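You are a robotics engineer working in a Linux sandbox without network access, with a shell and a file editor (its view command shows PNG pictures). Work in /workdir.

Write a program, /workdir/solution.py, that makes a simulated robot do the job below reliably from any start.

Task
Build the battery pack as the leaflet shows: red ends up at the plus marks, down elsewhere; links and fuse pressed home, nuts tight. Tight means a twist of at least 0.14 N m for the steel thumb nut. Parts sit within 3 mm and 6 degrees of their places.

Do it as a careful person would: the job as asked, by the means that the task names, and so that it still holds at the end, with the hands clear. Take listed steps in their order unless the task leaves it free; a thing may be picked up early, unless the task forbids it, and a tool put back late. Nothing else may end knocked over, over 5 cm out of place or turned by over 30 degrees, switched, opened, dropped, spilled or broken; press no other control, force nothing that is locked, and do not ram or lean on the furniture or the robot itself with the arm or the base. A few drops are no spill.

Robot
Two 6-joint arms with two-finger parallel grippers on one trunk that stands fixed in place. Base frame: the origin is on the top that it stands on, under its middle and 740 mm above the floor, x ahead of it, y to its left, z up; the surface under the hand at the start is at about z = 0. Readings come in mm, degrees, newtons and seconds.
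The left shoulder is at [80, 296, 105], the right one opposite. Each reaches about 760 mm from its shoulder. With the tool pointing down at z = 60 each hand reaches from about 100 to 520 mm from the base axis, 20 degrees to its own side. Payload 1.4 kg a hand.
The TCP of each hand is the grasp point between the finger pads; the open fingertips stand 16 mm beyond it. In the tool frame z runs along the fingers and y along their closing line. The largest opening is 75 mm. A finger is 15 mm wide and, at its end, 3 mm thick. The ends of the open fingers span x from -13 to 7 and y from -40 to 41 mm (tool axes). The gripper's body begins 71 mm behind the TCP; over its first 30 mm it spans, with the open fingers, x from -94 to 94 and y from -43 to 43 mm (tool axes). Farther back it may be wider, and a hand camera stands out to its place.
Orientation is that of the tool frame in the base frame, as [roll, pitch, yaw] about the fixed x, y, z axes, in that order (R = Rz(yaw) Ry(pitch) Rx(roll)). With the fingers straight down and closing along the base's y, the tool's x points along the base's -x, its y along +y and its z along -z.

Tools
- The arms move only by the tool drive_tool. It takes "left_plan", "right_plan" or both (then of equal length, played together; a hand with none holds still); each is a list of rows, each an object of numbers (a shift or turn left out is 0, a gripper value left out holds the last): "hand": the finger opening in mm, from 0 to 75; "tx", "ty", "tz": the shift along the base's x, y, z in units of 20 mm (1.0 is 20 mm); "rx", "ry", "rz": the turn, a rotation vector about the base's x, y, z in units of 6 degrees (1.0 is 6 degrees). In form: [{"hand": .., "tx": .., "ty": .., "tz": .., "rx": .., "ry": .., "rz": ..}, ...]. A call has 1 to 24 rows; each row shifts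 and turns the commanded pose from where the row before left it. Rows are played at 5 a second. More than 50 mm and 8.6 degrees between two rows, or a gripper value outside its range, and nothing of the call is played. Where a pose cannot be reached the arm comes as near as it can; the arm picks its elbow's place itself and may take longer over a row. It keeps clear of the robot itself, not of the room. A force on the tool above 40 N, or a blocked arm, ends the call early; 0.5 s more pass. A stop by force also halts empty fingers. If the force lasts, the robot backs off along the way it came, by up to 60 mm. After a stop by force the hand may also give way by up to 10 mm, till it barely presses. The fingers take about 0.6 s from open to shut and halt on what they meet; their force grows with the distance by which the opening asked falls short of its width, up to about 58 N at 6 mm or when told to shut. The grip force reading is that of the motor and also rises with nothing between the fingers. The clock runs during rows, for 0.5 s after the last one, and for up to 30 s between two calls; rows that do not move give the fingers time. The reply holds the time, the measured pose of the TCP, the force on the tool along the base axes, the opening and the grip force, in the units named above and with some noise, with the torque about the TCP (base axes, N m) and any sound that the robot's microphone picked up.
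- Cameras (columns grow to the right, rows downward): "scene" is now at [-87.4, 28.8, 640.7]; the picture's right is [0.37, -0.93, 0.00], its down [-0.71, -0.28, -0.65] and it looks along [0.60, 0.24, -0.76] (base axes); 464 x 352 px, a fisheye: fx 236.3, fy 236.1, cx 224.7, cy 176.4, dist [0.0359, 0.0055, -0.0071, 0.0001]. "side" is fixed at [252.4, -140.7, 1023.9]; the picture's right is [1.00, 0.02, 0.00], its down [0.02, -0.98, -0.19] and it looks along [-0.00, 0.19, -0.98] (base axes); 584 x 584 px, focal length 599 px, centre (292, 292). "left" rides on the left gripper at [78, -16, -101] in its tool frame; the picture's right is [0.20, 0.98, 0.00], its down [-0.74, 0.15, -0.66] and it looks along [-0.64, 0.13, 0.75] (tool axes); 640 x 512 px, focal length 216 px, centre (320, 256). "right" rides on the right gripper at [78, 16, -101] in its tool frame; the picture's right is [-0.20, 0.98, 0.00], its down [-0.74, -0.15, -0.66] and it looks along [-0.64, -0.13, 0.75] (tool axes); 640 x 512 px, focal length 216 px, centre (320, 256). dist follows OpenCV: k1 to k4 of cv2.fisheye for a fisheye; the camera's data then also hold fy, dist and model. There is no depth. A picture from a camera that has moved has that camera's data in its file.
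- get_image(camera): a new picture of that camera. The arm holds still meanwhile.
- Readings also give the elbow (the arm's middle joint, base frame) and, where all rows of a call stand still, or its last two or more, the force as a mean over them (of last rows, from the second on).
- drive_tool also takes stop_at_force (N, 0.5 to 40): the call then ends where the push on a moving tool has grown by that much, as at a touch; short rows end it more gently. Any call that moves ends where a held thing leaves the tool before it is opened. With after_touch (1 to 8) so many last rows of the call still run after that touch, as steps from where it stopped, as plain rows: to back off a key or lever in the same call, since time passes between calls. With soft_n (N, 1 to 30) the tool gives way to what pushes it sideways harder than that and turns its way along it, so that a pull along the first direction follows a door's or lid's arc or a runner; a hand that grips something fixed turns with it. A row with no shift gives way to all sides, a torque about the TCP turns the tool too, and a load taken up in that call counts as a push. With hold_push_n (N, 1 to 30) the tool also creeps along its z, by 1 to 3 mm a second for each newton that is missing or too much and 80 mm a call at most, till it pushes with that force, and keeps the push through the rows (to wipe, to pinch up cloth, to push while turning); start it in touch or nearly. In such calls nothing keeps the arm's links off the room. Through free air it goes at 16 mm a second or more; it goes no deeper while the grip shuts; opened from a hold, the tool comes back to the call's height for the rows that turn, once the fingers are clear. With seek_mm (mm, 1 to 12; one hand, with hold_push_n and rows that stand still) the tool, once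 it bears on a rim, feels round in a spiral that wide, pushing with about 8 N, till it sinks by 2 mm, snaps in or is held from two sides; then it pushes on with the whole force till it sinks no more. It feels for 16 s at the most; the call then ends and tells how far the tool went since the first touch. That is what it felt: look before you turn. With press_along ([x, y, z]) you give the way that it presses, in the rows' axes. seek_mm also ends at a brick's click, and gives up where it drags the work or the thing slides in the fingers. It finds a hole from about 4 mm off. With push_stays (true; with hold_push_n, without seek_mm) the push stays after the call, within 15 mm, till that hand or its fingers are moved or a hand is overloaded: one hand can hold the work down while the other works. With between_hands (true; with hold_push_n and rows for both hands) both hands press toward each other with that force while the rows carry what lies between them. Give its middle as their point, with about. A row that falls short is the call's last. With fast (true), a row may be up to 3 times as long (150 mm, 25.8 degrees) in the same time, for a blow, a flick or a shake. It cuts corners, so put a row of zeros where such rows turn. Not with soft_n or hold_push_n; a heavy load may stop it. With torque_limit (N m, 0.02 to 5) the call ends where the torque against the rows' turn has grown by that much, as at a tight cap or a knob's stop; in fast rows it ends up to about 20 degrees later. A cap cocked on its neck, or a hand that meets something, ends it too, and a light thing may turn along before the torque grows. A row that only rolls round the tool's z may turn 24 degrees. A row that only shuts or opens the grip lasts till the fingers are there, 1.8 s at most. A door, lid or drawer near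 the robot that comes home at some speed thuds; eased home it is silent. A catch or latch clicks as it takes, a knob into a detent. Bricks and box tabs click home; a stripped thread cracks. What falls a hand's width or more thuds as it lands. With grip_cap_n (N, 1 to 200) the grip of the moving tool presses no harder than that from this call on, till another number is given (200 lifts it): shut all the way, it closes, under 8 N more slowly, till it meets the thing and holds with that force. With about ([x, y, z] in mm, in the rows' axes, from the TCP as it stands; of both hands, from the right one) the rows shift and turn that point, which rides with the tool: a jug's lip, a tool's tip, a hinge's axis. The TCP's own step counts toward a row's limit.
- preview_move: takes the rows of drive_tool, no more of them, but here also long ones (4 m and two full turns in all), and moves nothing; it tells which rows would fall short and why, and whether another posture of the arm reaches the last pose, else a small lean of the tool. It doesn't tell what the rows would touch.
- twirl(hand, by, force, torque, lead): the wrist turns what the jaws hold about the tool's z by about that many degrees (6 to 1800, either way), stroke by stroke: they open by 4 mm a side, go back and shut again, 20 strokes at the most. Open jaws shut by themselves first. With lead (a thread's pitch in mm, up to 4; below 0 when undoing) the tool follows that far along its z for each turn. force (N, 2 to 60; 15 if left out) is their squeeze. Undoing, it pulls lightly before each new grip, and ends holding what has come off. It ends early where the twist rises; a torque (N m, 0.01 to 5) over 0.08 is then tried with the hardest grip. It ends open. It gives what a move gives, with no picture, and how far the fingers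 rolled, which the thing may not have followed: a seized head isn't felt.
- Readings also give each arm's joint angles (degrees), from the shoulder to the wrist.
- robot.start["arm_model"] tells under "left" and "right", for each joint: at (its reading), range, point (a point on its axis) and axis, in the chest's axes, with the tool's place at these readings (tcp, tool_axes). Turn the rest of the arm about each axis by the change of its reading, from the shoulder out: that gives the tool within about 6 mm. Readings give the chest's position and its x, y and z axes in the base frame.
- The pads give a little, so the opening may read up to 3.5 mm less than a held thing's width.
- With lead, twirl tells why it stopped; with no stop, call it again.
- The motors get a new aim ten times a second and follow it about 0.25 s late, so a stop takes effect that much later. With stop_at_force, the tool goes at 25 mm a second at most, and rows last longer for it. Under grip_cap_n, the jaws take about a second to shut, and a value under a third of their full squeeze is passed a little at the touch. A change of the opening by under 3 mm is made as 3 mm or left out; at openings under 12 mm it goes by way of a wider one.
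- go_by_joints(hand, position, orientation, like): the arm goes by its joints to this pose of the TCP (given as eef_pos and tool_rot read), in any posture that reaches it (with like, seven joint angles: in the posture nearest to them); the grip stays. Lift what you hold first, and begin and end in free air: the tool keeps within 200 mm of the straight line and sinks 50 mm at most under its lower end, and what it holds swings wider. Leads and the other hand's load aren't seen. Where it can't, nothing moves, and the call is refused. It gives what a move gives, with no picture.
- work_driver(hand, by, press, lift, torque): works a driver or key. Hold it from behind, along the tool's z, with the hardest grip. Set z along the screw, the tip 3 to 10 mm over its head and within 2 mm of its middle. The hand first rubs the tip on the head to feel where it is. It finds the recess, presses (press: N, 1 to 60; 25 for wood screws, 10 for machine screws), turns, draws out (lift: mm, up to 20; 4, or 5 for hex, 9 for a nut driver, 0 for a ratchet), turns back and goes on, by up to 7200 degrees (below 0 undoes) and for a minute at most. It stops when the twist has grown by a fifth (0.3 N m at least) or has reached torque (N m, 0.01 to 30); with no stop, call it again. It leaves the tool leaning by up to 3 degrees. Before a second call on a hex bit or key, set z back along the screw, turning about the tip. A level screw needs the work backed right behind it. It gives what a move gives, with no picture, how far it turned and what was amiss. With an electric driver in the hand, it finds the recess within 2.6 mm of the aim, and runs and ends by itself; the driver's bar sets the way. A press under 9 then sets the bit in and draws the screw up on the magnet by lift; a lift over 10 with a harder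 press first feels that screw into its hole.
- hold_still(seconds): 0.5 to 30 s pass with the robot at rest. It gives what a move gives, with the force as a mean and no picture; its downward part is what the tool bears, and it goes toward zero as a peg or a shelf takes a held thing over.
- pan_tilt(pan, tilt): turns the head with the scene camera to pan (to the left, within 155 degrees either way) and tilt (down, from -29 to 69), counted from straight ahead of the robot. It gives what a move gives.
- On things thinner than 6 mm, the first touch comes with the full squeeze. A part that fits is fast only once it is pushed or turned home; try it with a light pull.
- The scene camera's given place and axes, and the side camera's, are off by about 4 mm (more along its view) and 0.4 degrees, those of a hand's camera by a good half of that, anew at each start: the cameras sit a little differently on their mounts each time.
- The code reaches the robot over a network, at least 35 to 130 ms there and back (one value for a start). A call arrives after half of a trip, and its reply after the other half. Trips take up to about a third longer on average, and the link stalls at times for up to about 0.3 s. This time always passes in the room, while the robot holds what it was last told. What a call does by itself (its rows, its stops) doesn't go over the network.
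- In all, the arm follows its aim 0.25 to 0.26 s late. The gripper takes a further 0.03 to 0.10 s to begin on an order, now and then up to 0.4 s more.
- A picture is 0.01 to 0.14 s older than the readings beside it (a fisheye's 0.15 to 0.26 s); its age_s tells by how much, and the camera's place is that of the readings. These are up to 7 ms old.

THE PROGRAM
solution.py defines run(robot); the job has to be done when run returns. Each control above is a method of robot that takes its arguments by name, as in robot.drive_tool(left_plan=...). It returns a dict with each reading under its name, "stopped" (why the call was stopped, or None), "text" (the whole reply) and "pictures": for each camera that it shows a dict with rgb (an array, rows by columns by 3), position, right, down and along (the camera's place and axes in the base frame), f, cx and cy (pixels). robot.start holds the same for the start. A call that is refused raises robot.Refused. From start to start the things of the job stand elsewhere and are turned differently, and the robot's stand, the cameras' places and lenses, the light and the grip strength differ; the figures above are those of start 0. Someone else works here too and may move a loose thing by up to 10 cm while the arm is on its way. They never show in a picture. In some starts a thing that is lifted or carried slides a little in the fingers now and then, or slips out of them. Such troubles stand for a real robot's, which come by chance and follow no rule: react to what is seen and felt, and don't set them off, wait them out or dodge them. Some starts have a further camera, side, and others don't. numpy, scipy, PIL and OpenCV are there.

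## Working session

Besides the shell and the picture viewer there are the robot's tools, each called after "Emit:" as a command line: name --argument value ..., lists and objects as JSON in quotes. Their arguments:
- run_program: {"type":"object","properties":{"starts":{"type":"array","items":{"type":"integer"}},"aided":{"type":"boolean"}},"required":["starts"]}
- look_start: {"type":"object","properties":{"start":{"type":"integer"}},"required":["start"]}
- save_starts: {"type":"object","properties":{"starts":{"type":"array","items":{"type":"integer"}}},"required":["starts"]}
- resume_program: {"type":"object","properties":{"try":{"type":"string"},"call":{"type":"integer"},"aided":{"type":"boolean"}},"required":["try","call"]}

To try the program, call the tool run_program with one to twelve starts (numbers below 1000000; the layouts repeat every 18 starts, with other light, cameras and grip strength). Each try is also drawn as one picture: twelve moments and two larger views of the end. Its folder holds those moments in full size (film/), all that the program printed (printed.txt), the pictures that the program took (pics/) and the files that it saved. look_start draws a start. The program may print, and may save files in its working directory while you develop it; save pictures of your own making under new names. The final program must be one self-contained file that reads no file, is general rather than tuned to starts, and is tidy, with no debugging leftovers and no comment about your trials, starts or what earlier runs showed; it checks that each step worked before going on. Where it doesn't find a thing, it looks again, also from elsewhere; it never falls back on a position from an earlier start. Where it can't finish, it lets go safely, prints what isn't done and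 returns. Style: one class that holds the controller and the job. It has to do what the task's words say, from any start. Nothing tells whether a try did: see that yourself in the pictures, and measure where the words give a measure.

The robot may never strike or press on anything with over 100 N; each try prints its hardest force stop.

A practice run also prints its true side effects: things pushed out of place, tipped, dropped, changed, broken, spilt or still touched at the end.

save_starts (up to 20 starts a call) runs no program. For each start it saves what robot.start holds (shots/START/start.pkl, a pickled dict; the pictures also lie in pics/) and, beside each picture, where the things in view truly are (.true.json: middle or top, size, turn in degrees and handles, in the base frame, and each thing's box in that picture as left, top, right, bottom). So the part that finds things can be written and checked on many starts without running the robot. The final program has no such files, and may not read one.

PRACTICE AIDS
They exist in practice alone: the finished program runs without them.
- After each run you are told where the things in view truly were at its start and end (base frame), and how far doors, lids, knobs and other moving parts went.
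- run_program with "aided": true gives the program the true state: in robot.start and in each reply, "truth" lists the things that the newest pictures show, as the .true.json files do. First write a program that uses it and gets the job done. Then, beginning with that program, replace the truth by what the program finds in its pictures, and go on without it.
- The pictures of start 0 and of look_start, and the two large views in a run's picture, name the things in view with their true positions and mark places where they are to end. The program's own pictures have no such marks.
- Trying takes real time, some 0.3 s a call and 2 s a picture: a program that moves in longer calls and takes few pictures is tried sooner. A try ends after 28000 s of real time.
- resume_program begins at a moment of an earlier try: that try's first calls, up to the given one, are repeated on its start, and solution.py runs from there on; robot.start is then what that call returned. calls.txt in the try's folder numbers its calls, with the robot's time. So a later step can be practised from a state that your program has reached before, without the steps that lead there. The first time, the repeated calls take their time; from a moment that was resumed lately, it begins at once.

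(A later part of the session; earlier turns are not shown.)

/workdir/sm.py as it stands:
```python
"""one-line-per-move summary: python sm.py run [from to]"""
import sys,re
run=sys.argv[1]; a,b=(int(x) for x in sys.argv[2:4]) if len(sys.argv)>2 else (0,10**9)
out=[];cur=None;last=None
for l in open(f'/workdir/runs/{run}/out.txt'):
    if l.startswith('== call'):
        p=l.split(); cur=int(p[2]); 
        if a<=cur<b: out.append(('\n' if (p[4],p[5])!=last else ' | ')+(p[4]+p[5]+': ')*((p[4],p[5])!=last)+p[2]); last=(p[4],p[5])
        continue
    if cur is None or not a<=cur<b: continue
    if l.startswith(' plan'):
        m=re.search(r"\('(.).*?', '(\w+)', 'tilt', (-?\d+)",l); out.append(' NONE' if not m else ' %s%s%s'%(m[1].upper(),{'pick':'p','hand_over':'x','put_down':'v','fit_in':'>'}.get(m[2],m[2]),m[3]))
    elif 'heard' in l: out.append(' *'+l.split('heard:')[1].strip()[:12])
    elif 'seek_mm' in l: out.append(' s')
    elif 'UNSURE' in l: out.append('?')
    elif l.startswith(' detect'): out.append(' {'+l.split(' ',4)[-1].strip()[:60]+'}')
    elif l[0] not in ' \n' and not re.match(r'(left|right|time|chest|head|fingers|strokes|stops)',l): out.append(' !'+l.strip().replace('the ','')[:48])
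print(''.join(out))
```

```bash
cd /workdir && cat src/e5_job.py src/d_grips.py
```

```text
    # ------------------------------------------------------------ the job

    def prepare(self):
        """Finds the fixture, calibrates both hands and finds the parts."""
        self.find_fixture()
        for hand in HANDS:
            self.back_off(hand)
        views = self.survey(20)
        for hand in HANDS:
            self.calibrate(hand, views)
        leaflet = leaflet_in(views)
        self.leaflet, self.surveyed = self.leaflet if leaflet is None else leaflet, True
        self.detect(views, LOOKS)
        self.plus = plus_marks(views, self.scenery() + self.resting())
        self.base = base_shape(self.plus)
        self.stages = self.leaflet_steps()

    def leaflet_steps(self):
        """The steps of the leaflet: a name, a kind of part and the places that it goes to."""
        upright = [shift(x, y, SEAT_FLOOR) for (x, y), plus in zip(SEATS, self.plus) if plus]
        inverted = [shift(x, y, SEAT_FLOOR + 65) @ UPSIDE_DOWN for (x, y), plus in zip(SEATS, self.plus) if not plus]
        stages = [("cells, red end up", "cell", upright), ("cells, red end down", "cell", inverted),
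                  ("cell holder", "holder", [shift(z=SHOULDER)]),
                  ("links", "link", [shift(0, y, SHOULDER + 8) for y in ROWS]),
                  ("spacers", "spacer", [shift(0, y, SHOULDER + 8) for y in STUDS]),
                  ("board", "board", [shift(z=SHOULDER + 22)]),
                  ("nuts", "nut", [shift(0, y, SHOULDER + 23.6) for y in STUDS]),
                  ("fuse", "fuse", [shift(0, FUSE_Y, SHOULDER + 31.6) @ spin(z=90)])]
        return [SimpleNamespace(name=name, kind=kind,
                                goals=[SimpleNamespace(frame=frame, part=None, done=False, tries=0)
                                       for frame in frames])
                for name, kind, frames in stages]

    def advance(self, kind, goals):
        """Makes one move toward filling one of these goals."""
        parts = [part for part in self.parts if part.kind == kind and part.place is None]
        if not parts:
            self.detect(self.survey(20), [kind])
            raise Setback("a %s had to be looked for again" % kind)
        strays = [part for part in parts
                  if distance_to(self.base, part.frame[None, :3, 3] * (1, 1, 0) + 20 * UP)[0] < 5]
        parts = [part for part in parts if part.hand] or strays or parts
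        move = self.plan(parts, goals)
        part = move.part if move else parts[0]
        point, loose = apply(part.frame, middle_of(part.form)), part.hand is None
        try:
            if move is None:
                raise Lost(part, "no way to handle the %s" % kind)
            move.act(move)
        except Setback as trouble:
            self.barred += [move.tool] if move else []
            if loose and part.hand is None:
                self.misses.append(point)
                if self.misgiving(point) > 0.2:
                    raise Lost(part, str(trouble)) from trouble
            raise

    def due(self):
        """The first step of the leaflet that lacks a part, or None."""
        return next((stage for stage in self.stages if not all(goal.part for goal in stage.goals)), None)

    def make_fast(self, goal, stage):
        """Fastens a part that stands at its goal.

        The holder's two faces look alike, but links snap into one only. If the holder has had a fall and takes
        no link, the link is taken out to be laid aside, and the holder is to go on anew the other way up.
        """
        link, holder = goal.part, next(part for part in self.parts if part.kind == "holder")
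        refused = stage.kind == "link" and goal.tries and not any(each.done for each in stage.goals)
        move = self.plan([link], [goal]) if refused and (holder.rechecked or holder.regrips) else None
        if move is None or move.act != self.pick:
            return self.fasten(goal)
        self.pick(move)
        self.unassign(link)
        self.unassign(holder)
        link.misjudged, goal.tries, holder.frame = True, 0, holder.frame @ shift(z=8.2) @ UPSIDE_DOWN

    def complete(self, stage):
        """Works at a step of the leaflet; returns whether all its parts are in or an earlier step has to be redone."""
        patience = 10 + 2 * len(stage.goals)
        for _ in range(4 * patience):
            empty = [goal for goal in stage.goals if goal.part is None]
            slack = [goal for goal in stage.goals if goal.part and not goal.done and goal.tries < 3]
            if not patience or not empty + slack:
                break
            if empty and self.due() is not stage and not any(part.hand for part in self.parts):
                return True
            try:
                if slack:
                    self.make_fast(slack[0], stage)
                else:
                    self.advance(stage.kind, empty)
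            except Setback as trouble:
                print("Trying anew: %s." % trouble)
                patience -= 1
                if isinstance(trouble, Lost) and trouble.part.hand is None:
                    self.recover(trouble.part, stage.goals)
        return all(goal.part for goal in stage.goals)

    def recover(self, part, goals):
        """Takes back that a part is in its place, if it was thought to be, and finds it."""
        if part.place:
            self.unassign(part)
        with contextlib.suppress(Setback):
            self.find_again(part, goals)

    def review(self):
        """Looks whether the parts that were put in still stand in their places; those that do not are to do again."""
        views = self.close_views((SHOULDER + 12) * UP, 3)
        for part in [part for part in self.parts if part.place and views]:
            found = self.standing(part, part.frame, views)
            if found.count > 60 and not found.right:
                print("Trying anew: a %s is not seen in its place." % part.kind)
                self.recover(part, [part.place])

    def finish(self):
        """Puts down what a hand still holds, takes both hands clear and tells what is not done."""
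        for hand, arm in self.arms.items():
            with contextlib.suppress(Setback):
                move = arm.part and self.shedding(arm.part)
                if move:
                    self.put_down(move)
        for hand in HANDS:
            with contextlib.suppress(Setback):
                self.park(hand)
        undone = [stage.name for stage in self.stages or self.leaflet_steps()
                  if not all(goal.done for goal in stage.goals)]
        print("Not done: %s." % "; ".join(undone) if undone else "The battery pack is built.")

    def assemble(self):
        for _ in range(2 * len(self.stages)):
            stage = self.due()
            if stage is None or not self.complete(stage):
                break
            if stage.kind == "cell":
                self.review()
        self.finish()

    def build(self):
        for _ in range(3):
            try:
                self.prepare()
                break
            except Setback as trouble:
                print("Trying anew: %s." % trouble)
        self.assemble()


def run(robot):
    PackBuilder(robot).build()


# ---------------------------------------------------------------- ways to hold parts and to put them down

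# Each hold: the axis along which the fingers close, the middle and half size of the zone that they
# pinch, and how much it is disliked.
HOLDS = {"cell": [((0, 1, 0), (0, 0, z), (3, 9, 9.5), cost) for z, cost in ((10, 0), (32, 0.2), (53, 0))],
         "holder": [((1, 0, 0), (0, y, 4), (30, 8, 4), cost) for y, cost in ((0, 0), (26, 2))],
         "link": [((1, 0, 0), (0, 0, 5), (23.8, 6, 4.7), 0), ((0, 1, 0), (0, 0, 5), (6, 6.4, 4.7), 0)]
         + [((0, 0, side), (17, 0, 5), (6, 6, 5), 0.6) for side in (-1, 1)],
         "spacer": [((0, 1, 0), (0, 0, 9), (2.5, 5.5, 5), 0)],
         "board": [((1, 0, 0), (0, 0, 8), (12.6, 8, 5), 0), ((0, 1, 0), (0, 0, 8), (8, 14.6, 5), 1),
                   ((1, 0, 0), (0, FUSE_Y, 6), (4, 8, 3.6), 4), ((1, 0, 0), (6.1, 46.1, 6.3), (7.6, 4.5, 4), 5)],
         "nut": [((0, 1, 0), (0, 0, 9.5), (3, 9.5, 4.5), 0)],
         "fuse": [((1, 0, 0), (0, 0, 6), (9.3, 2.7, 5), 0), ((0, 1, 0), (0, 0, 7.5), (6, 2.7, 3.6), 0),
                  ((1, 0, 0), (0, 0, -1), (9.3, 2.7, 5), 0.5)]
         + [((0, 0, side), (0, 0, 2), (5, 2.2, 9.2), 1) for side in (-1, 1)]}
GRIP_ANGLES = [angle for angle in range(0, 360, 5) if angle % 10 == 0 or 30 < angle % 90 < 60]
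LOWEST_TIP = {"board": 4.0, "spacer": 3.5, "nut": 4.0, "link": 2.5, "fuse": 4.0}
# How a kind may be put down, and by how many degrees it may still lean when it is let go.
RELAY_RESTS = {"cell": [(SIDEWAYS, 0), (UPRIGHT, 0)], "link": [(SIDEWAYS, 20)], "fuse": [(SIDEWAYS, 0)],
               "nut": [(UPRIGHT, 20), (SIDEWAYS, 20)], "spacer": [(UPRIGHT, 20)]}
PASSED, LATCHED, FASTENED = ("cell", "holder", "link", "fuse"), ("link", "fuse"), ("link", "nut", "fuse")
PAD = np.array([(x, 0, z) for z in np.arange(-9.5, TIP) for x in np.arange(5.5, finger_back(z), -1)])
PAD_MIDDLE = np.array([0.0, 0.0, 6.0])
IN_PADS = np.array([1, 0, 1, 0, 1, 0])
MOST_OFF = np.array([(-7, -2, -6, -14, -5, -22), (9, 2, 1, 14, 5, 22)])
PICK_GAP, RELEASE_GAP, HOVER, DROP, SHOVE = 9.0, 6.0, 32.0, 2.0, 50.0
RELAY_COST, PASSING_COST = 3.5, 2.0


@functools.lru_cache(maxsize=None)
def symmetries(kind):
    step = 15 if SHAPES[kind].round.all() else 360 if kind == "board" else 180
    turns = [spin(z=angle) for angle in range(0, 360, step)]
    return np.array(turns + [shift(z=14) @ UPSIDE_DOWN @ each for each in turns if kind == "spacer"])


def make_grip(kind, hold, usual, number, off=np.zeros(6)):
    """A grip that departs by a twist from a usual pose of the tool in the part's frame, or None if it is none.

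    The hand comes at the pose "approach"; its closing pads square the part up, which gives "tool".
    """
    closing, middle, half, cost = hold
    width, area = 2 * abs(np.dot(closing, half)), np.prod(2 * np.array(half)[np.abs(closing) < 1])
    pivot = pose(middle, usual[:3, :3])
    tool = pivot @ untwist(off * IN_PADS) @ inverse(pivot) @ usual
    approach = pivot @ untwist(off * (1 - IN_PADS)) @ inverse(pivot) @ tool
    pads = [apply(frame, PAD + (0, side * width / 2, 0)) for frame, side in ((tool, 0), (approach, -1), (approach, 1))]
    share = (np.abs(np.subtract(pads, middle)) <= half)[..., np.abs(closing) < 1].all(2).sum(1).min() / area
    if share < (0.18 if off.any() else 0.3):
        return None
    for frame, gap in ((tool, RELEASE_GAP), (approach, PICK_GAP - 2)):
        jaws, sizes = gripper_balls("left", round(width + gap))
        if (distance_to(SHAPES[kind], apply(frame, jaws)) < sizes).any():
            return None
    cost += 0.5 / share + np.hypot(off[3], off[5]) / 10
    return SimpleNamespace(tool=tool, approach=approach, width=width, cost=cost,
                           hold=hold, usual=usual, number=number, off=off)


@functools.lru_cache(maxsize=None)
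def grips(kind):
    """The usual ways to grip a kind, numbered."""
    form, found = SHAPES[kind], []
    balls, radii = gripper_balls("left", 0)
    tips = balls[:, 2] > -25
    for hold, angle in itertools.product(HOLDS[kind], GRIP_ANGLES):
        closing, middle = hold[:2]
        across = np.abs(closing) < 1
        for side in (1, -1) if kind == "board" else (1,):
            way = turn(np.multiply(closing, angle)) @ (-UP if across[2] else np.eye(3)[1])
            rotation = axes(way, np.cross(np.multiply(closing, side), way))
            at = middle - rotation @ PAD_MIDDLE
            for down in np.vstack([np.eye(3)[across], -np.eye(3)[across]]):
                floor = -LOWEST_TIP.get(kind, 1.3) if down[2] < 0 else (form.points @ down).max() - 1.3
                if down @ way > 0.45:
                    at = at - down * max(0, ((at + balls[tips] @ rotation.T) @ down + radii[tips]).max() - floor)
            found += filter(None, [make_grip(kind, hold, pose(at, rotation), len(found))])
    return found


def jostled(kind, ways, count, scale, random):
    """Up to so many grips that sit a little otherwise than these."""
    ways = ways * (count // len(ways) + 1)
    steps = scale * (MOST_OFF[1] - MOST_OFF[0]) * random.uniform(-0.5, 0.5, (len(ways), 6))
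    return list(filter(None, [make_grip(kind, way.hold, way.usual, way.number, np.clip(way.off + step, *MOST_OFF))
                              for way, step in zip(ways, steps)]))


def present_grip(part):
    """The way in which a hand holds this part, as a list of one grip."""
    return [SimpleNamespace(approach=inverse(part.in_hand), width=part.grip.width, cost=0.0, number=0)]


def holds(width, grip):
    """Whether shut fingers that read this opening have a part between them in this grip."""
    return max(1.5, grip.width - 4.5) < width < grip.width + 2


def approach_gaps(tools, width, other_width):
    """Clearance of a gripper that comes to these poses along its fingers from a shut one at the origin."""
    gaps, other = np.full(len(tools), 6.0), [(gripper_shape(round(other_width)), np.eye(4))]
    for opening, back in ((PICK_GAP, 0), (0, 0), (PICK_GAP, 12), (PICK_GAP, 30)):
        centres, radii = gripper_balls("left", round(width + opening))
        live = gaps > 0
        centres = apply(tools[live], centres - back * UP)
        gaps[live] = np.minimum(gaps[live], clearance(centres, radii + 4 * (radii > 12), other, 6.0))
    return gaps


def passing_costs(giving, takings, taking_width):
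    """What it costs to pass a part from one grip to tools at these poses in its frame; infinite where they collide."""
    tools, gaps = inverse(giving.tool) @ takings, np.zeros(len(takings))
    facing = tools[:, 2, 2] < 0.5
    gaps[facing] = approach_gaps(tools[facing], taking_width, giving.width)
    gaps[gaps > 0] = np.minimum(gaps[gaps > 0], approach_gaps(inverse(tools[gaps > 0]), giving.width, taking_width))
    return np.where(gaps > 0.5, PASSING_COST + 3 / (np.abs(gaps) + 0.5), np.inf)


@functools.lru_cache(maxsize=None)
def costs_to_pass(kind, number):
    """What it costs at least, from each grip of a kind, to pass the part to the grip of this number."""
    taking, turns = grips(kind)[number], symmetries(kind)
    takings = turns[::len(turns) // 8 or 1] @ taking.tool
    return np.array([passing_costs(giving, takings, taking.width).min() for giving in grips(kind)])


def squared_up(kind, frame):
    """A round part's pose, rolled about its own axis so that its x axis is level."""
    if not SHAPES[kind].round.all():
        return frame
    return pose(frame[:3, 3], axes(frame[:3, 2], np.cross(UP, frame[:3, 2]) if abs(frame[2, 2]) < 0.99 else (1, 0, 0)))


def lower_end(form, frame):
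    """The middle of the side of a shape that faces down at this pose, in the shape's frame."""
    return middle_of(form) - frame[2, :3] * (form.most - form.least) / 2


@functools.lru_cache(maxsize=None)
def relay_poses(kind):
    """Poses in which a part may be put down in order to grip it anew.

    A part that is let go leaning falls into the pose that "falls" names.
    """
    form, plate, frames, falls = SHAPES[kind], FIXTURE[0], [], []
    fixed = [(other, np.eye(4)) for other in [base_shape(PLUS_LAYOUT)] + FIXTURE[1:] + FITTINGS]
    spots = grid((165, 12), (330, 23), 0) - (75, 0, 0)
    for rest, lean in RELAY_RESTS.get(kind, [(UPRIGHT, 0)]):
        for heading in range(0, 360, 20):
            flat, leaning = (spin(z=heading) @ spin(x=angle) @ rest @ pose(-middle_of(form)) for angle in (0, lean))
            flat, leaning = (moved(frame, (0, 0, -apply(frame, form.points)[:, 2].min())) for frame in (flat, leaning))
            if heading == 0 or not (form.round.all() and rest is UPRIGHT):
                points = spots[:, None] + apply(flat, form.points[::len(form.points) // 40])
                off = (np.abs(points - middle_of(plate)) - (plate.most - plate.least) / 2)[..., :2].max(2)
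                lifts = np.where(off.max(1) < -10, PLATE_TOP, 0)[:, None] * UP
                free = clearance(points + lifts[:, None], np.zeros(points.shape[1]), fixed) > 12
                places = (spots + lifts)[free & ((off.max(1) < -10) | (off.min(1) > 14))]
                indices = list(range(len(frames), len(frames) + len(places)))
                frames, falls = frames + [moved(flat, at) for at in places], falls + indices
            if lean:
                frames, falls = frames + [moved(leaning, at) for at in places], falls + indices
    return SimpleNamespace(frames=np.array(frames), falls=np.array(falls))


def floor_gap(tools):
    """How far the corners of the gripper's body and its camera stay above the plate and the mat."""
    gaps = []
    for *centre, radius in ((-90, -42, -57, 6.5), (-90, 42, -57, 6.5), (86, -27, -112, 23), (86, 27, -112, 23)):
        points = (tools @ [*centre, 1])[:, :3]
        gaps.append(np.minimum(points[:, 2], distance_to(FIXTURE[0], points)) - radius)
    return np.min(gaps, axis=0)
```

```bash
cd /workdir && for s in 144 147 150 153 155; do echo "== $s"; grep -n "FORCED DROP\|STAGE FAILED\|TRUE" runs/039_start$s/out.txt | cut -c1-190 | head -40; done
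```

```text
== 144
93:   FORCED DROP cell [ 16.  18. 147.] w 0.0
168:   FORCED DROP cell [-22.  45. 142.] w 0.0
178:   TRUE [([-40, 30, 36], 90)] EST [([-40, 30, 37], 89)]
433:   TRUE [([18, -15, 63], 180), ([19, -14, 62], 180), ([18, -14, 56], 180)] EST []
443:   TRUE [([18, -15, 63], 180), ([19, -14, 62], 180), ([18, -14, 56], 180)] EST []
465:   TRUE [([18, -15, 63], 180), ([19, -14, 62], 180), ([18, -14, 56], 180)] EST []
475:   TRUE [([18, -15, 63], 180), ([19, -14, 62], 180), ([18, -14, 56], 180)] EST []
485:   TRUE [([18, -15, 63], 180), ([19, -14, 62], 180), ([18, -14, 56], 180)] EST [([8, 17, 42], 4)]
515:   TRUE [([26, 7, 50], 22), ([-4, 25, 44], 59), ([27, 8, 52], 22)] EST []
525:   TRUE [([26, 7, 50], 22), ([-4, 25, 44], 59), ([27, 8, 52], 22)] EST []
547:   TRUE [([26, 7, 50], 22), ([-4, 25, 44], 59), ([27, 8, 52], 22)] EST []
570:   TRUE [([26, 7, 50], 22), ([-4, 25, 44], 59), ([27, 8, 52], 22)] EST []
572:STAGE FAILED cells, red end up
586:   TRUE [([-19, 14, 50], 178), ([-4, 25, 44], 59), ([27, 8, 52], 22)] EST []
596:   TRUE [([-19, 14, 50], 178), ([-4, 25, 44], 59), ([27, 8, 52], 22)] EST []
618:   TRUE [([-19, 14, 50], 178), ([-4, 25, 44], 59), ([27, 8, 52], 22)] EST []
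643:   TRUE [([-19, 14, 50], 178), ([-4, 25, 44], 59), ([27, 8, 52], 22)] EST []
667:   TRUE [([-19, 14, 50], 178), ([-4, 25, 44], 59), ([27, 8, 52], 22)] EST []
691:   TRUE [([-19, 14, 50], 178), ([-4, 25, 44], 59), ([27, 8, 52], 22)] EST [([7, 10, 32], 9)]
704:   TRUE [([28, 8, 52], 22), ([-2, 23, 36], 90), ([27, 9, 53], 20)] EST []
714:   TRUE [([28, 8, 52], 22), ([-2, 23, 36], 90), ([27, 9, 53], 20)] EST []
736:   TRUE [([28, 8, 52], 22), ([-2, 23, 36], 90), ([27, 9, 53], 20)] EST []
760:   TRUE [([28, 8, 52], 22), ([-2, 23, 36], 90), ([27, 9, 53], 20)] EST [([-2, 23, 36], 89)]
776:   TRUE [([29, 9, 53], 24), ([1, 25, 36], 90), ([31, 6, 52], 30)] EST []
786:   TRUE [([29, 9, 53], 24), ([1, 25, 36], 90), ([31, 6, 52], 30)] EST []
808:   TRUE [([29, 9, 53], 24), ([1, 25, 36], 90), ([31, 6, 52], 30)] EST []
831:   TRUE [([29, 9, 53], 24), ([1, 25, 36], 90), ([31, 6, 52], 30)] EST [([1, 26, 36], 90)]
845:   TRUE [([31, 6, 52], 31), ([-17, 14, 50], 180), ([-20, 15, 50], 174)] EST []
855:   TRUE [([31, 6, 52], 31), ([-17, 14, 50], 180), ([-20, 15, 50], 174)] EST [([1, 25, 36], 87)]
875:   TRUE [([31, 6, 52], 31), ([-17, 14, 50], 180), ([-20, 15, 50], 174)] EST []
898:   TRUE [([31, 6, 52], 31), ([-17, 14, 50], 180), ([-20, 15, 50], 174)] EST [([1, 25, 36], 89)]
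917:   TRUE [([-26, 15, 52], 165), ([-4, 26, 36], 90), ([84, 25, 19], 90)] EST []
927:   TRUE [([-26, 15, 52], 165), ([-4, 26, 36], 90), ([84, 25, 19], 90)] EST [([84, 25, 19], 90)]
1017:   TRUE [([-183, -139, 56], 116), ([-179, -137, 26], 116), ([-175, -131, 9], 90)] EST [([-177, -134, 9], 89)]
1214:   FORCED DROP link [  -7. -272.   61.] w 0.0
1252:   TRUE [([34, 39, 140], 6), ([53, 31, 124], 18), ([-11, -40, 127], 21)] EST [([0, -280, 16], 84)]
1273:   FORCED DROP link [ -78. -107.   95.] w 0.0
1282:   TRUE [([-127, 352, 176], 13), ([-60, -103, 19], 180)] EST []
1292:   TRUE [([-93, -116, 122], 22), ([-125, 353, 179], 13), ([-125, 354, 179], 13)] EST [([-60, -103, 19], 179)]
1540:STAGE FAILED links
== 147
296:   FORCED DROP cell [ 81.  69. 115.] w 0.0
304:   TRUE [([59, 42, 25], 101)] EST [([59, 42, 25], 100)]
388:   FORCED DROP cell [-11. 169. 152.] w 0.0
395:   TRUE [([-17, 117, 19], 90)] EST [([-17, 117, 19], 90)]
518:   FORCED DROP holder [-53.  -3. 160.] w 0.0
525:   TRUE [([-67, 7, 27], 9)] EST []
535:   TRUE [([-67, 7, 27], 9)] EST [([-67, 7, 27], 9)]
555:   FORCED DROP holder [-86.  15.  70.] w 0.0
558:   TRUE [] EST []
568:   TRUE [([-77, 12, 27], 7)] EST [([-77, 12, 27], 7)]
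647:   FORCED DROP link [  11. -294.   84.] w 0.0
657:   TRUE [([-36, -360, 7], 61)] EST [([-35, -360, 6], 81)]
678:   FORCED DROP link [115.  48. 127.] w 0.0
688:   TRUE [([149, -40, 7], 90)] EST [([149, -40, 6], 90)]
1151:   TRUE [([119, 42, 14], 21)] EST [([120, 42, 14], 22)]
1176:   TRUE [([125, 66, 13], 19), ([128, 77, 13], 19), ([135, 89, 7], 0)] EST [([135, 89, 7], 0)]
1197:   FORCED DROP board [ 27.  16. 147.] w 0.0
1204:   TRUE [([70, 43, 26], 3)] EST []
1214:   TRUE [([70, 43, 26], 3)] EST [([70, 43, 25], 0)]
1234:   FORCED DROP board [ 24.  17. 149.] w 0.0
1241:   TRUE [([76, 23, 17], 180)] EST []
1251:   TRUE [([76, 23, 17], 180)] EST []
1273:   TRUE [([76, 23, 17], 180)] EST []
1296:   TRUE [([76, 23, 17], 180)] EST []
1298:STAGE FAILED board
== 150
330:   FORCED DROP cell [ 96.  61. 118.] w 0.0
338:   TRUE [([128, 52, 14], 98)] EST [([127, 52, 14], 98)]
350:   TRUE [([149, 113, 9], 90)] EST [([149, 113, 9], 90)]
942:   TRUE [([120, -79, 14], 17)] EST [([121, -79, 15], 19)]
961:   FORCED DROP board [-15.   0. 169.] w 0.0
968:   TRUE [([89, -9, 18], 176)] EST []
978:   TRUE [([89, -9, 18], 176)] EST []
1000:   TRUE [([89, -9, 18], 176)] EST []
1023:   TRUE [([89, -9, 18], 176)] EST []
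1025:STAGE FAILED board
== 153
96:   FORCED DROP cell [ 12.  19. 182.] w 0.0
104:   TRUE [([5, 3, 50], 38)] EST []
114:   TRUE [([5, 3, 50], 38)] EST [([-7, -6, 61], 51)]
368:   FORCED DROP cell [ 91.  16. 135.] w 0.0
376:   TRUE [([140, 74, 9], 90)] EST [([140, 74, 9], 89)]
744:   FORCED DROP link [-132. -142.  114.] w 0.0
751:   TRUE [([-163, -206, 7], 90)] EST [([-163, -206, 6], 90)]
864:   FORCED DROP spacer [-152.  -33.   54.] w 0.0
871:   TRUE [([-108, -14, 16], 90)] EST [([-108, -14, 16], 90)]
892:   FORCED DROP spacer [-110.  -28.   49.] w 0.0
899:   TRUE [([-154, -31, 6], 90)] EST [([-154, -31, 6], 90)]
995:   FORCED DROP board [ -1.  -1. 141.] w 0.0
1002:   TRUE [([65, -2, 30], 10)] EST [([65, -1, 29], 10)]
1023:   FORCED DROP board [ 61.  60. 187.] w 0.0
1030:   TRUE [([129, 107, 12], 15)] EST [([130, 107, 12], 16)]
1141:   FORCED DROP nut [-94.  -2. 133.] w 0.0
1148:   TRUE [] EST []
1158:   TRUE [] EST []
1180:   TRUE [] EST []
1203:   TRUE [] EST [([-242, 194, 10], 89)]
1213:   TRUE [] EST [([-241, 194, 9], 90)]
1222:   TRUE [] EST []
1232:   TRUE [] EST []
1254:   TRUE [] EST []
1277:   TRUE [] EST [([-241, 194, 10], 89)]
1287:   TRUE [] EST [([-241, 194, 10], 90)]
1297:   TRUE [] EST [([-241, 194, 10], 89)]
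1319:   TRUE [] EST [([-241, 194, 10], 89)]
1328:   TRUE [] EST [([-241, 194, 10], 89)]
1338:   TRUE [] EST [([-241, 195, 10], 89)]
1360:   TRUE [] EST [([-241, 195, 10], 89)]
1369:   TRUE [] EST [([-241, 194, 10], 89)]
1379:   TRUE [] EST [([-241, 194, 10], 90)]
1401:   TRUE [] EST [([-241, 194, 10], 90)]
1410:   TRUE [] EST [([-241, 194, 10], 90)]
1420:   TRUE [] EST [([-241, 194, 10], 89)]
1442:   TRUE [] EST [([-241, 194, 10], 90)]
1451:   TRUE [] EST [([-241, 194, 10], 89)]
1461:   TRUE [] EST [([-241, 194, 10], 90)]
1483:   TRUE [] EST [([-241, 194, 10], 90)]
== 155
415:   FORCED DROP holder [ -0.   1. 132.] w 0.0
422:   TRUE [([-151, 28, 13], 162)] EST []
432:   TRUE [([-151, 28, 13], 162)] EST [([-151, 29, 13], 17)]
529:   FORCED DROP link [ -15. -238.   68.] w 0.0
539:   TRUE [([34, -295, 7], 90)] EST [([34, -295, 6], 90)]
558:   FORCED DROP link [-203. -125.   63.] w 0.0
568:   TRUE [([-214, -117, 7], 90)] EST [([-215, -118, 6], 89)]
701:   TRUE [([-191, -58, 46], 5), ([-191, -58, 13], 5), ([-190, -59, 9], 0)] EST [([-191, -58, 9], 0)]
1034:   FORCED DROP spacer [ -3. -70. 136.] w 0.0
1041:   TRUE [([5, -80, 89], 0)] EST [([5, -80, 88], 2)]
1051:   TRUE [([5, -80, 89], 0)] EST [([5, -80, 89], 0)]
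1073:   TRUE [([5, -80, 89], 0)] EST [([-110, 58, 16], 90)]
1093:   TRUE [([5, -80, 89], 0)] EST [([-107, -57, 16], 90)]
1114:   TRUE [([5, -80, 89], 0)] EST [([6, -80, 89], 3)]
1124:   TRUE [([5, -80, 89], 0)] EST [([5, -80, 89], 0)]
1146:   TRUE [([5, -80, 89], 0)] EST []
1169:   TRUE [([5, -80, 89], 0)] EST []
1193:   TRUE [([5, -80, 89], 0)] EST [([55, 8, 16], 90)]
1203:   TRUE [([5, -80, 89], 0)] EST [([5, -81, 88], 0)]
1213:   TRUE [([5, -80, 89], 0)] EST [([5, -80, 88], 0)]
1235:   TRUE [([5, -80, 89], 0)] EST [([-75, 58, 16], 90)]
1255:   TRUE [([5, -80, 89], 0)] EST []
1265:   TRUE [([5, -80, 89], 0)] EST [([-91, -58, 16], 89)]
1286:   TRUE [([5, -80, 89], 0)] EST [([11, -84, 87], 75)]
1296:   TRUE [([5, -80, 89], 0)] EST [([-89, 58, 16], 89)]
1315:   TRUE [([5, -80, 89], 0)] EST []
1325:   TRUE [([5, -80, 89], 0)] EST [([5, -80, 88], 1)]
1347:   TRUE [([5, -80, 89], 0)] EST [([-88, -59, 14], 89)]
1363:   TRUE [([5, -80, 89], 0), ([8, -81, 89], 0)] EST []
1373:   TRUE [([5, -80, 89], 0), ([8, -81, 89], 0)] EST [([7, -80, 89], 1)]
1395:   TRUE [([5, -80, 89], 0), ([8, -81, 89], 0)] EST [([55, -44, 16], 89)]
1404:   TRUE [([5, -80, 89], 0), ([8, -81, 89], 0)] EST [([8, -80, 89], 1)]
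1414:   TRUE [([5, -80, 89], 0), ([8, -81, 89], 0)] EST [([-75, -57, 16], 90)]
1415:STAGE FAILED spacers
```

```bash
cd /workdir && python sm.py 039_start144 2>/dev/null | head -40 | cut -c1-220; sed -n '85,100p;160,182p' runs/039_start144/out.txt | cut -c1-200
```

```text
cell4: 51 Lp10 | 66 L>10
cell3: 83 Lp20 | 101 L>20
cell2: 130 Lp20 | 147 L>20 !Trying anew: cell is not in left hand.
cell1: 155 Lp20 | 175 L>20
cell4: 214 Lp0 | 227 Lx-42 *thud !Trying anew: cell is not in left hand. {1s ce[-29 -0 36]t} | 236 Lp33 !Trying anew: way to cell is blocked. | 243 Rp-18 | 262 Rx-55 | 285 L>20
cell3: 317 Lp0 | 334 Lx-30 | 356 R>20
cell2: 379 Rp35 | 396 Rx-63 | 423 L>10
cell1: 450 Lp20 | 465 Lx-91 | 486 R>35 !Trying anew: a cell is not seen in its place. {3s} {5s} {4s} !Trying anew: a cell is not seen in its place. {3s} {3s ce[5 16 9]t}
cell2: 633 Lp13 !Trying anew: way to cell is blocked. | 641 Lp18 !Trying anew: way to cell is blocked. | 652 Rp21 !Trying anew: cell is not seen as it was thought  {2s} {3s} {5s} | 736? {4s} !Trying anew: a cell had to b
cell1: 862 {3s} !Trying anew: a cell had to be looked for again. | 907? {5s} !Trying anew: a cell had to be looked for again. | 951? {5s ce[4 15 -0]t} !Trying anew: a cell had to be looked for again. | 996 Rp-42 !Trying 
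holder1: 1624 Lp10 | 1640 L>10
link4: 1667 Rp20 | 1684 Rx59 | 1701 L>10 *snap
link3: 1718 Rp24 | 1736 Rx49 !Trying anew: link is not in right hand.
link0: 1744 !Trying anew: link does not sit in its place.? {3s li[-1 -281 16]t}
link3: 1794 Rp23 | 1811 Rx56 !Trying anew: link is not in right hand. {0s}? {3s li[-60 -103 20]} | 1845 Rp-10 | 1866 Rx94 !Trying anew: left hand missed link. | 1890 Rx88 !Trying anew: left hand missed link. | 1912 Rx95?
   drive 144 {} 0.0 1.0s went [-0.8 0.3 0.5] F [3.8 -0.6 0.5] w17.1 g58
  look 48 l sure 0.91/239 [-0.1 -0.1 -0.0 -0.0 0.0 -0.1] tcp [54.6 142.5 68.7]
   load e0.78/71 o0.78 slip [0.2 0.0 0.1 -0.0 0.0 0.0] w17.1 at [57.3 141.9 10.1] z [-0.0 -0.0] yaw -15.0 ERR [0.2 -0.1 -0.4]
  look 49 l sure 0.88/308 [0.2 -0.1 0.3 -0.0 0.0 -0.0] tcp [53.0 142.7 100.2]
   load e0.92/60 o0.75 slip [0.0 0.0 0.0 -0.0 -0.0 0.0] w17.1 at [55.6 142.1 41.6] z [0.1 -0.1] yaw -15.0 ERR [0.6 0.0 0.1]
== call 147 t=225 cell 2 cpu 51 MB 334
 plan 0.2s ('left', 'fit_in', 'tilt', 20, '[16.0 15.9 75.8]', 'cost 0.7', False)
   drive 149 {} 0.0 1.0s went [-0.9 0.5 -1.6] F [2.1 -2.5 0.6] w0.0 g44
   FORCED DROP cell [ 16.  18. 147.] w 0.0
Trying anew: the cell is not in the left hand.
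  look 50 l sure 0.91/526 [0.0 -1.6 0.1 0.2 0.1 0.2] tcp [47.2 8.7 164.0]
  look 51 l sure 0.88/393 [1.5 0.4 0.5 -0.1 0.3 -0.1] tcp [27.3 -10.6 160.2]
  look 52 l sure 0.90/149 [-0.8 0.8 -0.1 -0.1 -0.1 -0.2] tcp [13.2 21.8 171.0]
   standing 3 right cell e0.88/261 o0.83 [-0.0 0.0 0.1] 0.1deg ERR [0.0 0.0 -0.3]
== call 155 t=238 cell 1 cpu 51 MB 334
 plan 0.8s ('left', 'pick', 'tilt', 20, '[104.9 153.7 68.9]', 'cost 1.8', 'w18')
  look 72 l sure 0.99/79 [0.1 -0.3 0.1 0.2 0.0 -0.1] tcp [-48.5 333.5 16.9]
   load e0.52/102 o0.44 slip [-0.0 -0.0 0.0 -0.0 0.1 0.0] w17.1 at [-48.3 280.0 9.1] z [-0.3 57.3] yaw -109.4 ERR [-0.5 -0.5 -0.0]
  look 73 l sure 0.98/90 [-0.1 -0.6 0.5 0.1 0.1 -0.1] tcp [-48.7 333.5 46.7]
   load e0.49/101 o0.47 slip [-0.0 0.0 0.0 -0.0 0.1 0.0] w17.1 at [-48.5 280.0 38.9] z [-0.3 57.3] yaw -90.5 ERR [0.3 -0.6 -0.2]
== call 227 t=314 cell 4 cpu 60 MB 334
 plan 0.6s ('left', 'hand_over', 'tilt', -42, '[-22.2 -115.4 150.5]', 'cost 3.5', 'w18')
   [228 drive_tool] heard: thud
   drive 229 {} 0.0 1.0s went [0.0 -0.0 0.1] F [1.1 0.4 0.1] w0.0 g44
   FORCED DROP cell [-22.  45. 142.] w 0.0
Trying anew: the cell is not in the left hand.
  look 74 l sure 0.85/580 [-0.6 0.4 -0.1 -0.1 -0.0 -0.2] tcp [-2.0 46.3 155.9]
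  look 75 l sure 0.81/577 [-0.2 -1.7 0.6 -0.1 0.0 0.3] tcp [7.1 68.2 121.9]
  look 76 l sure 0.81/431 [0.4 0.8 0.9 0.0 0.2 -0.2] tcp [-25.8 7.7 166.2]
   standing 3 WRONG cell e0.05/183 o0.01 BAD [-0.0 0.0 -0.0] 0.0deg 
   standing 3 WRONG cell e0.06/170 o0.03 BAD [-0.0 -0.0 0.0] 0.1deg 
   standing 3 WRONG cell e0.12/215 o0.12 BAD [0.0 0.1 0.1] 0.0deg 
   standing 3 WRONG cell e0.04/164 o0.02 BAD [0.1 0.0 0.0] 0.0deg 
 detect 3 views 1s ce[-29 -0 36]t
   TRUE [([-40, 30, 36], 90)] EST [([-40, 30, 37], 89)]
== call 236 t=335 cell 4 cpu 64 MB 334
 plan 0.3s ('left', 'pick', 'tilt', 33, '[-50.1 51.6 45.7]', 'cost 5.9', 'w18')
   LAG 16 None
  look 77 l sure 0.83/340 [-1.1 0.8 -0.6 -0.4 -0.1 0.1] tcp [-37.9 44.9 88.8]
```

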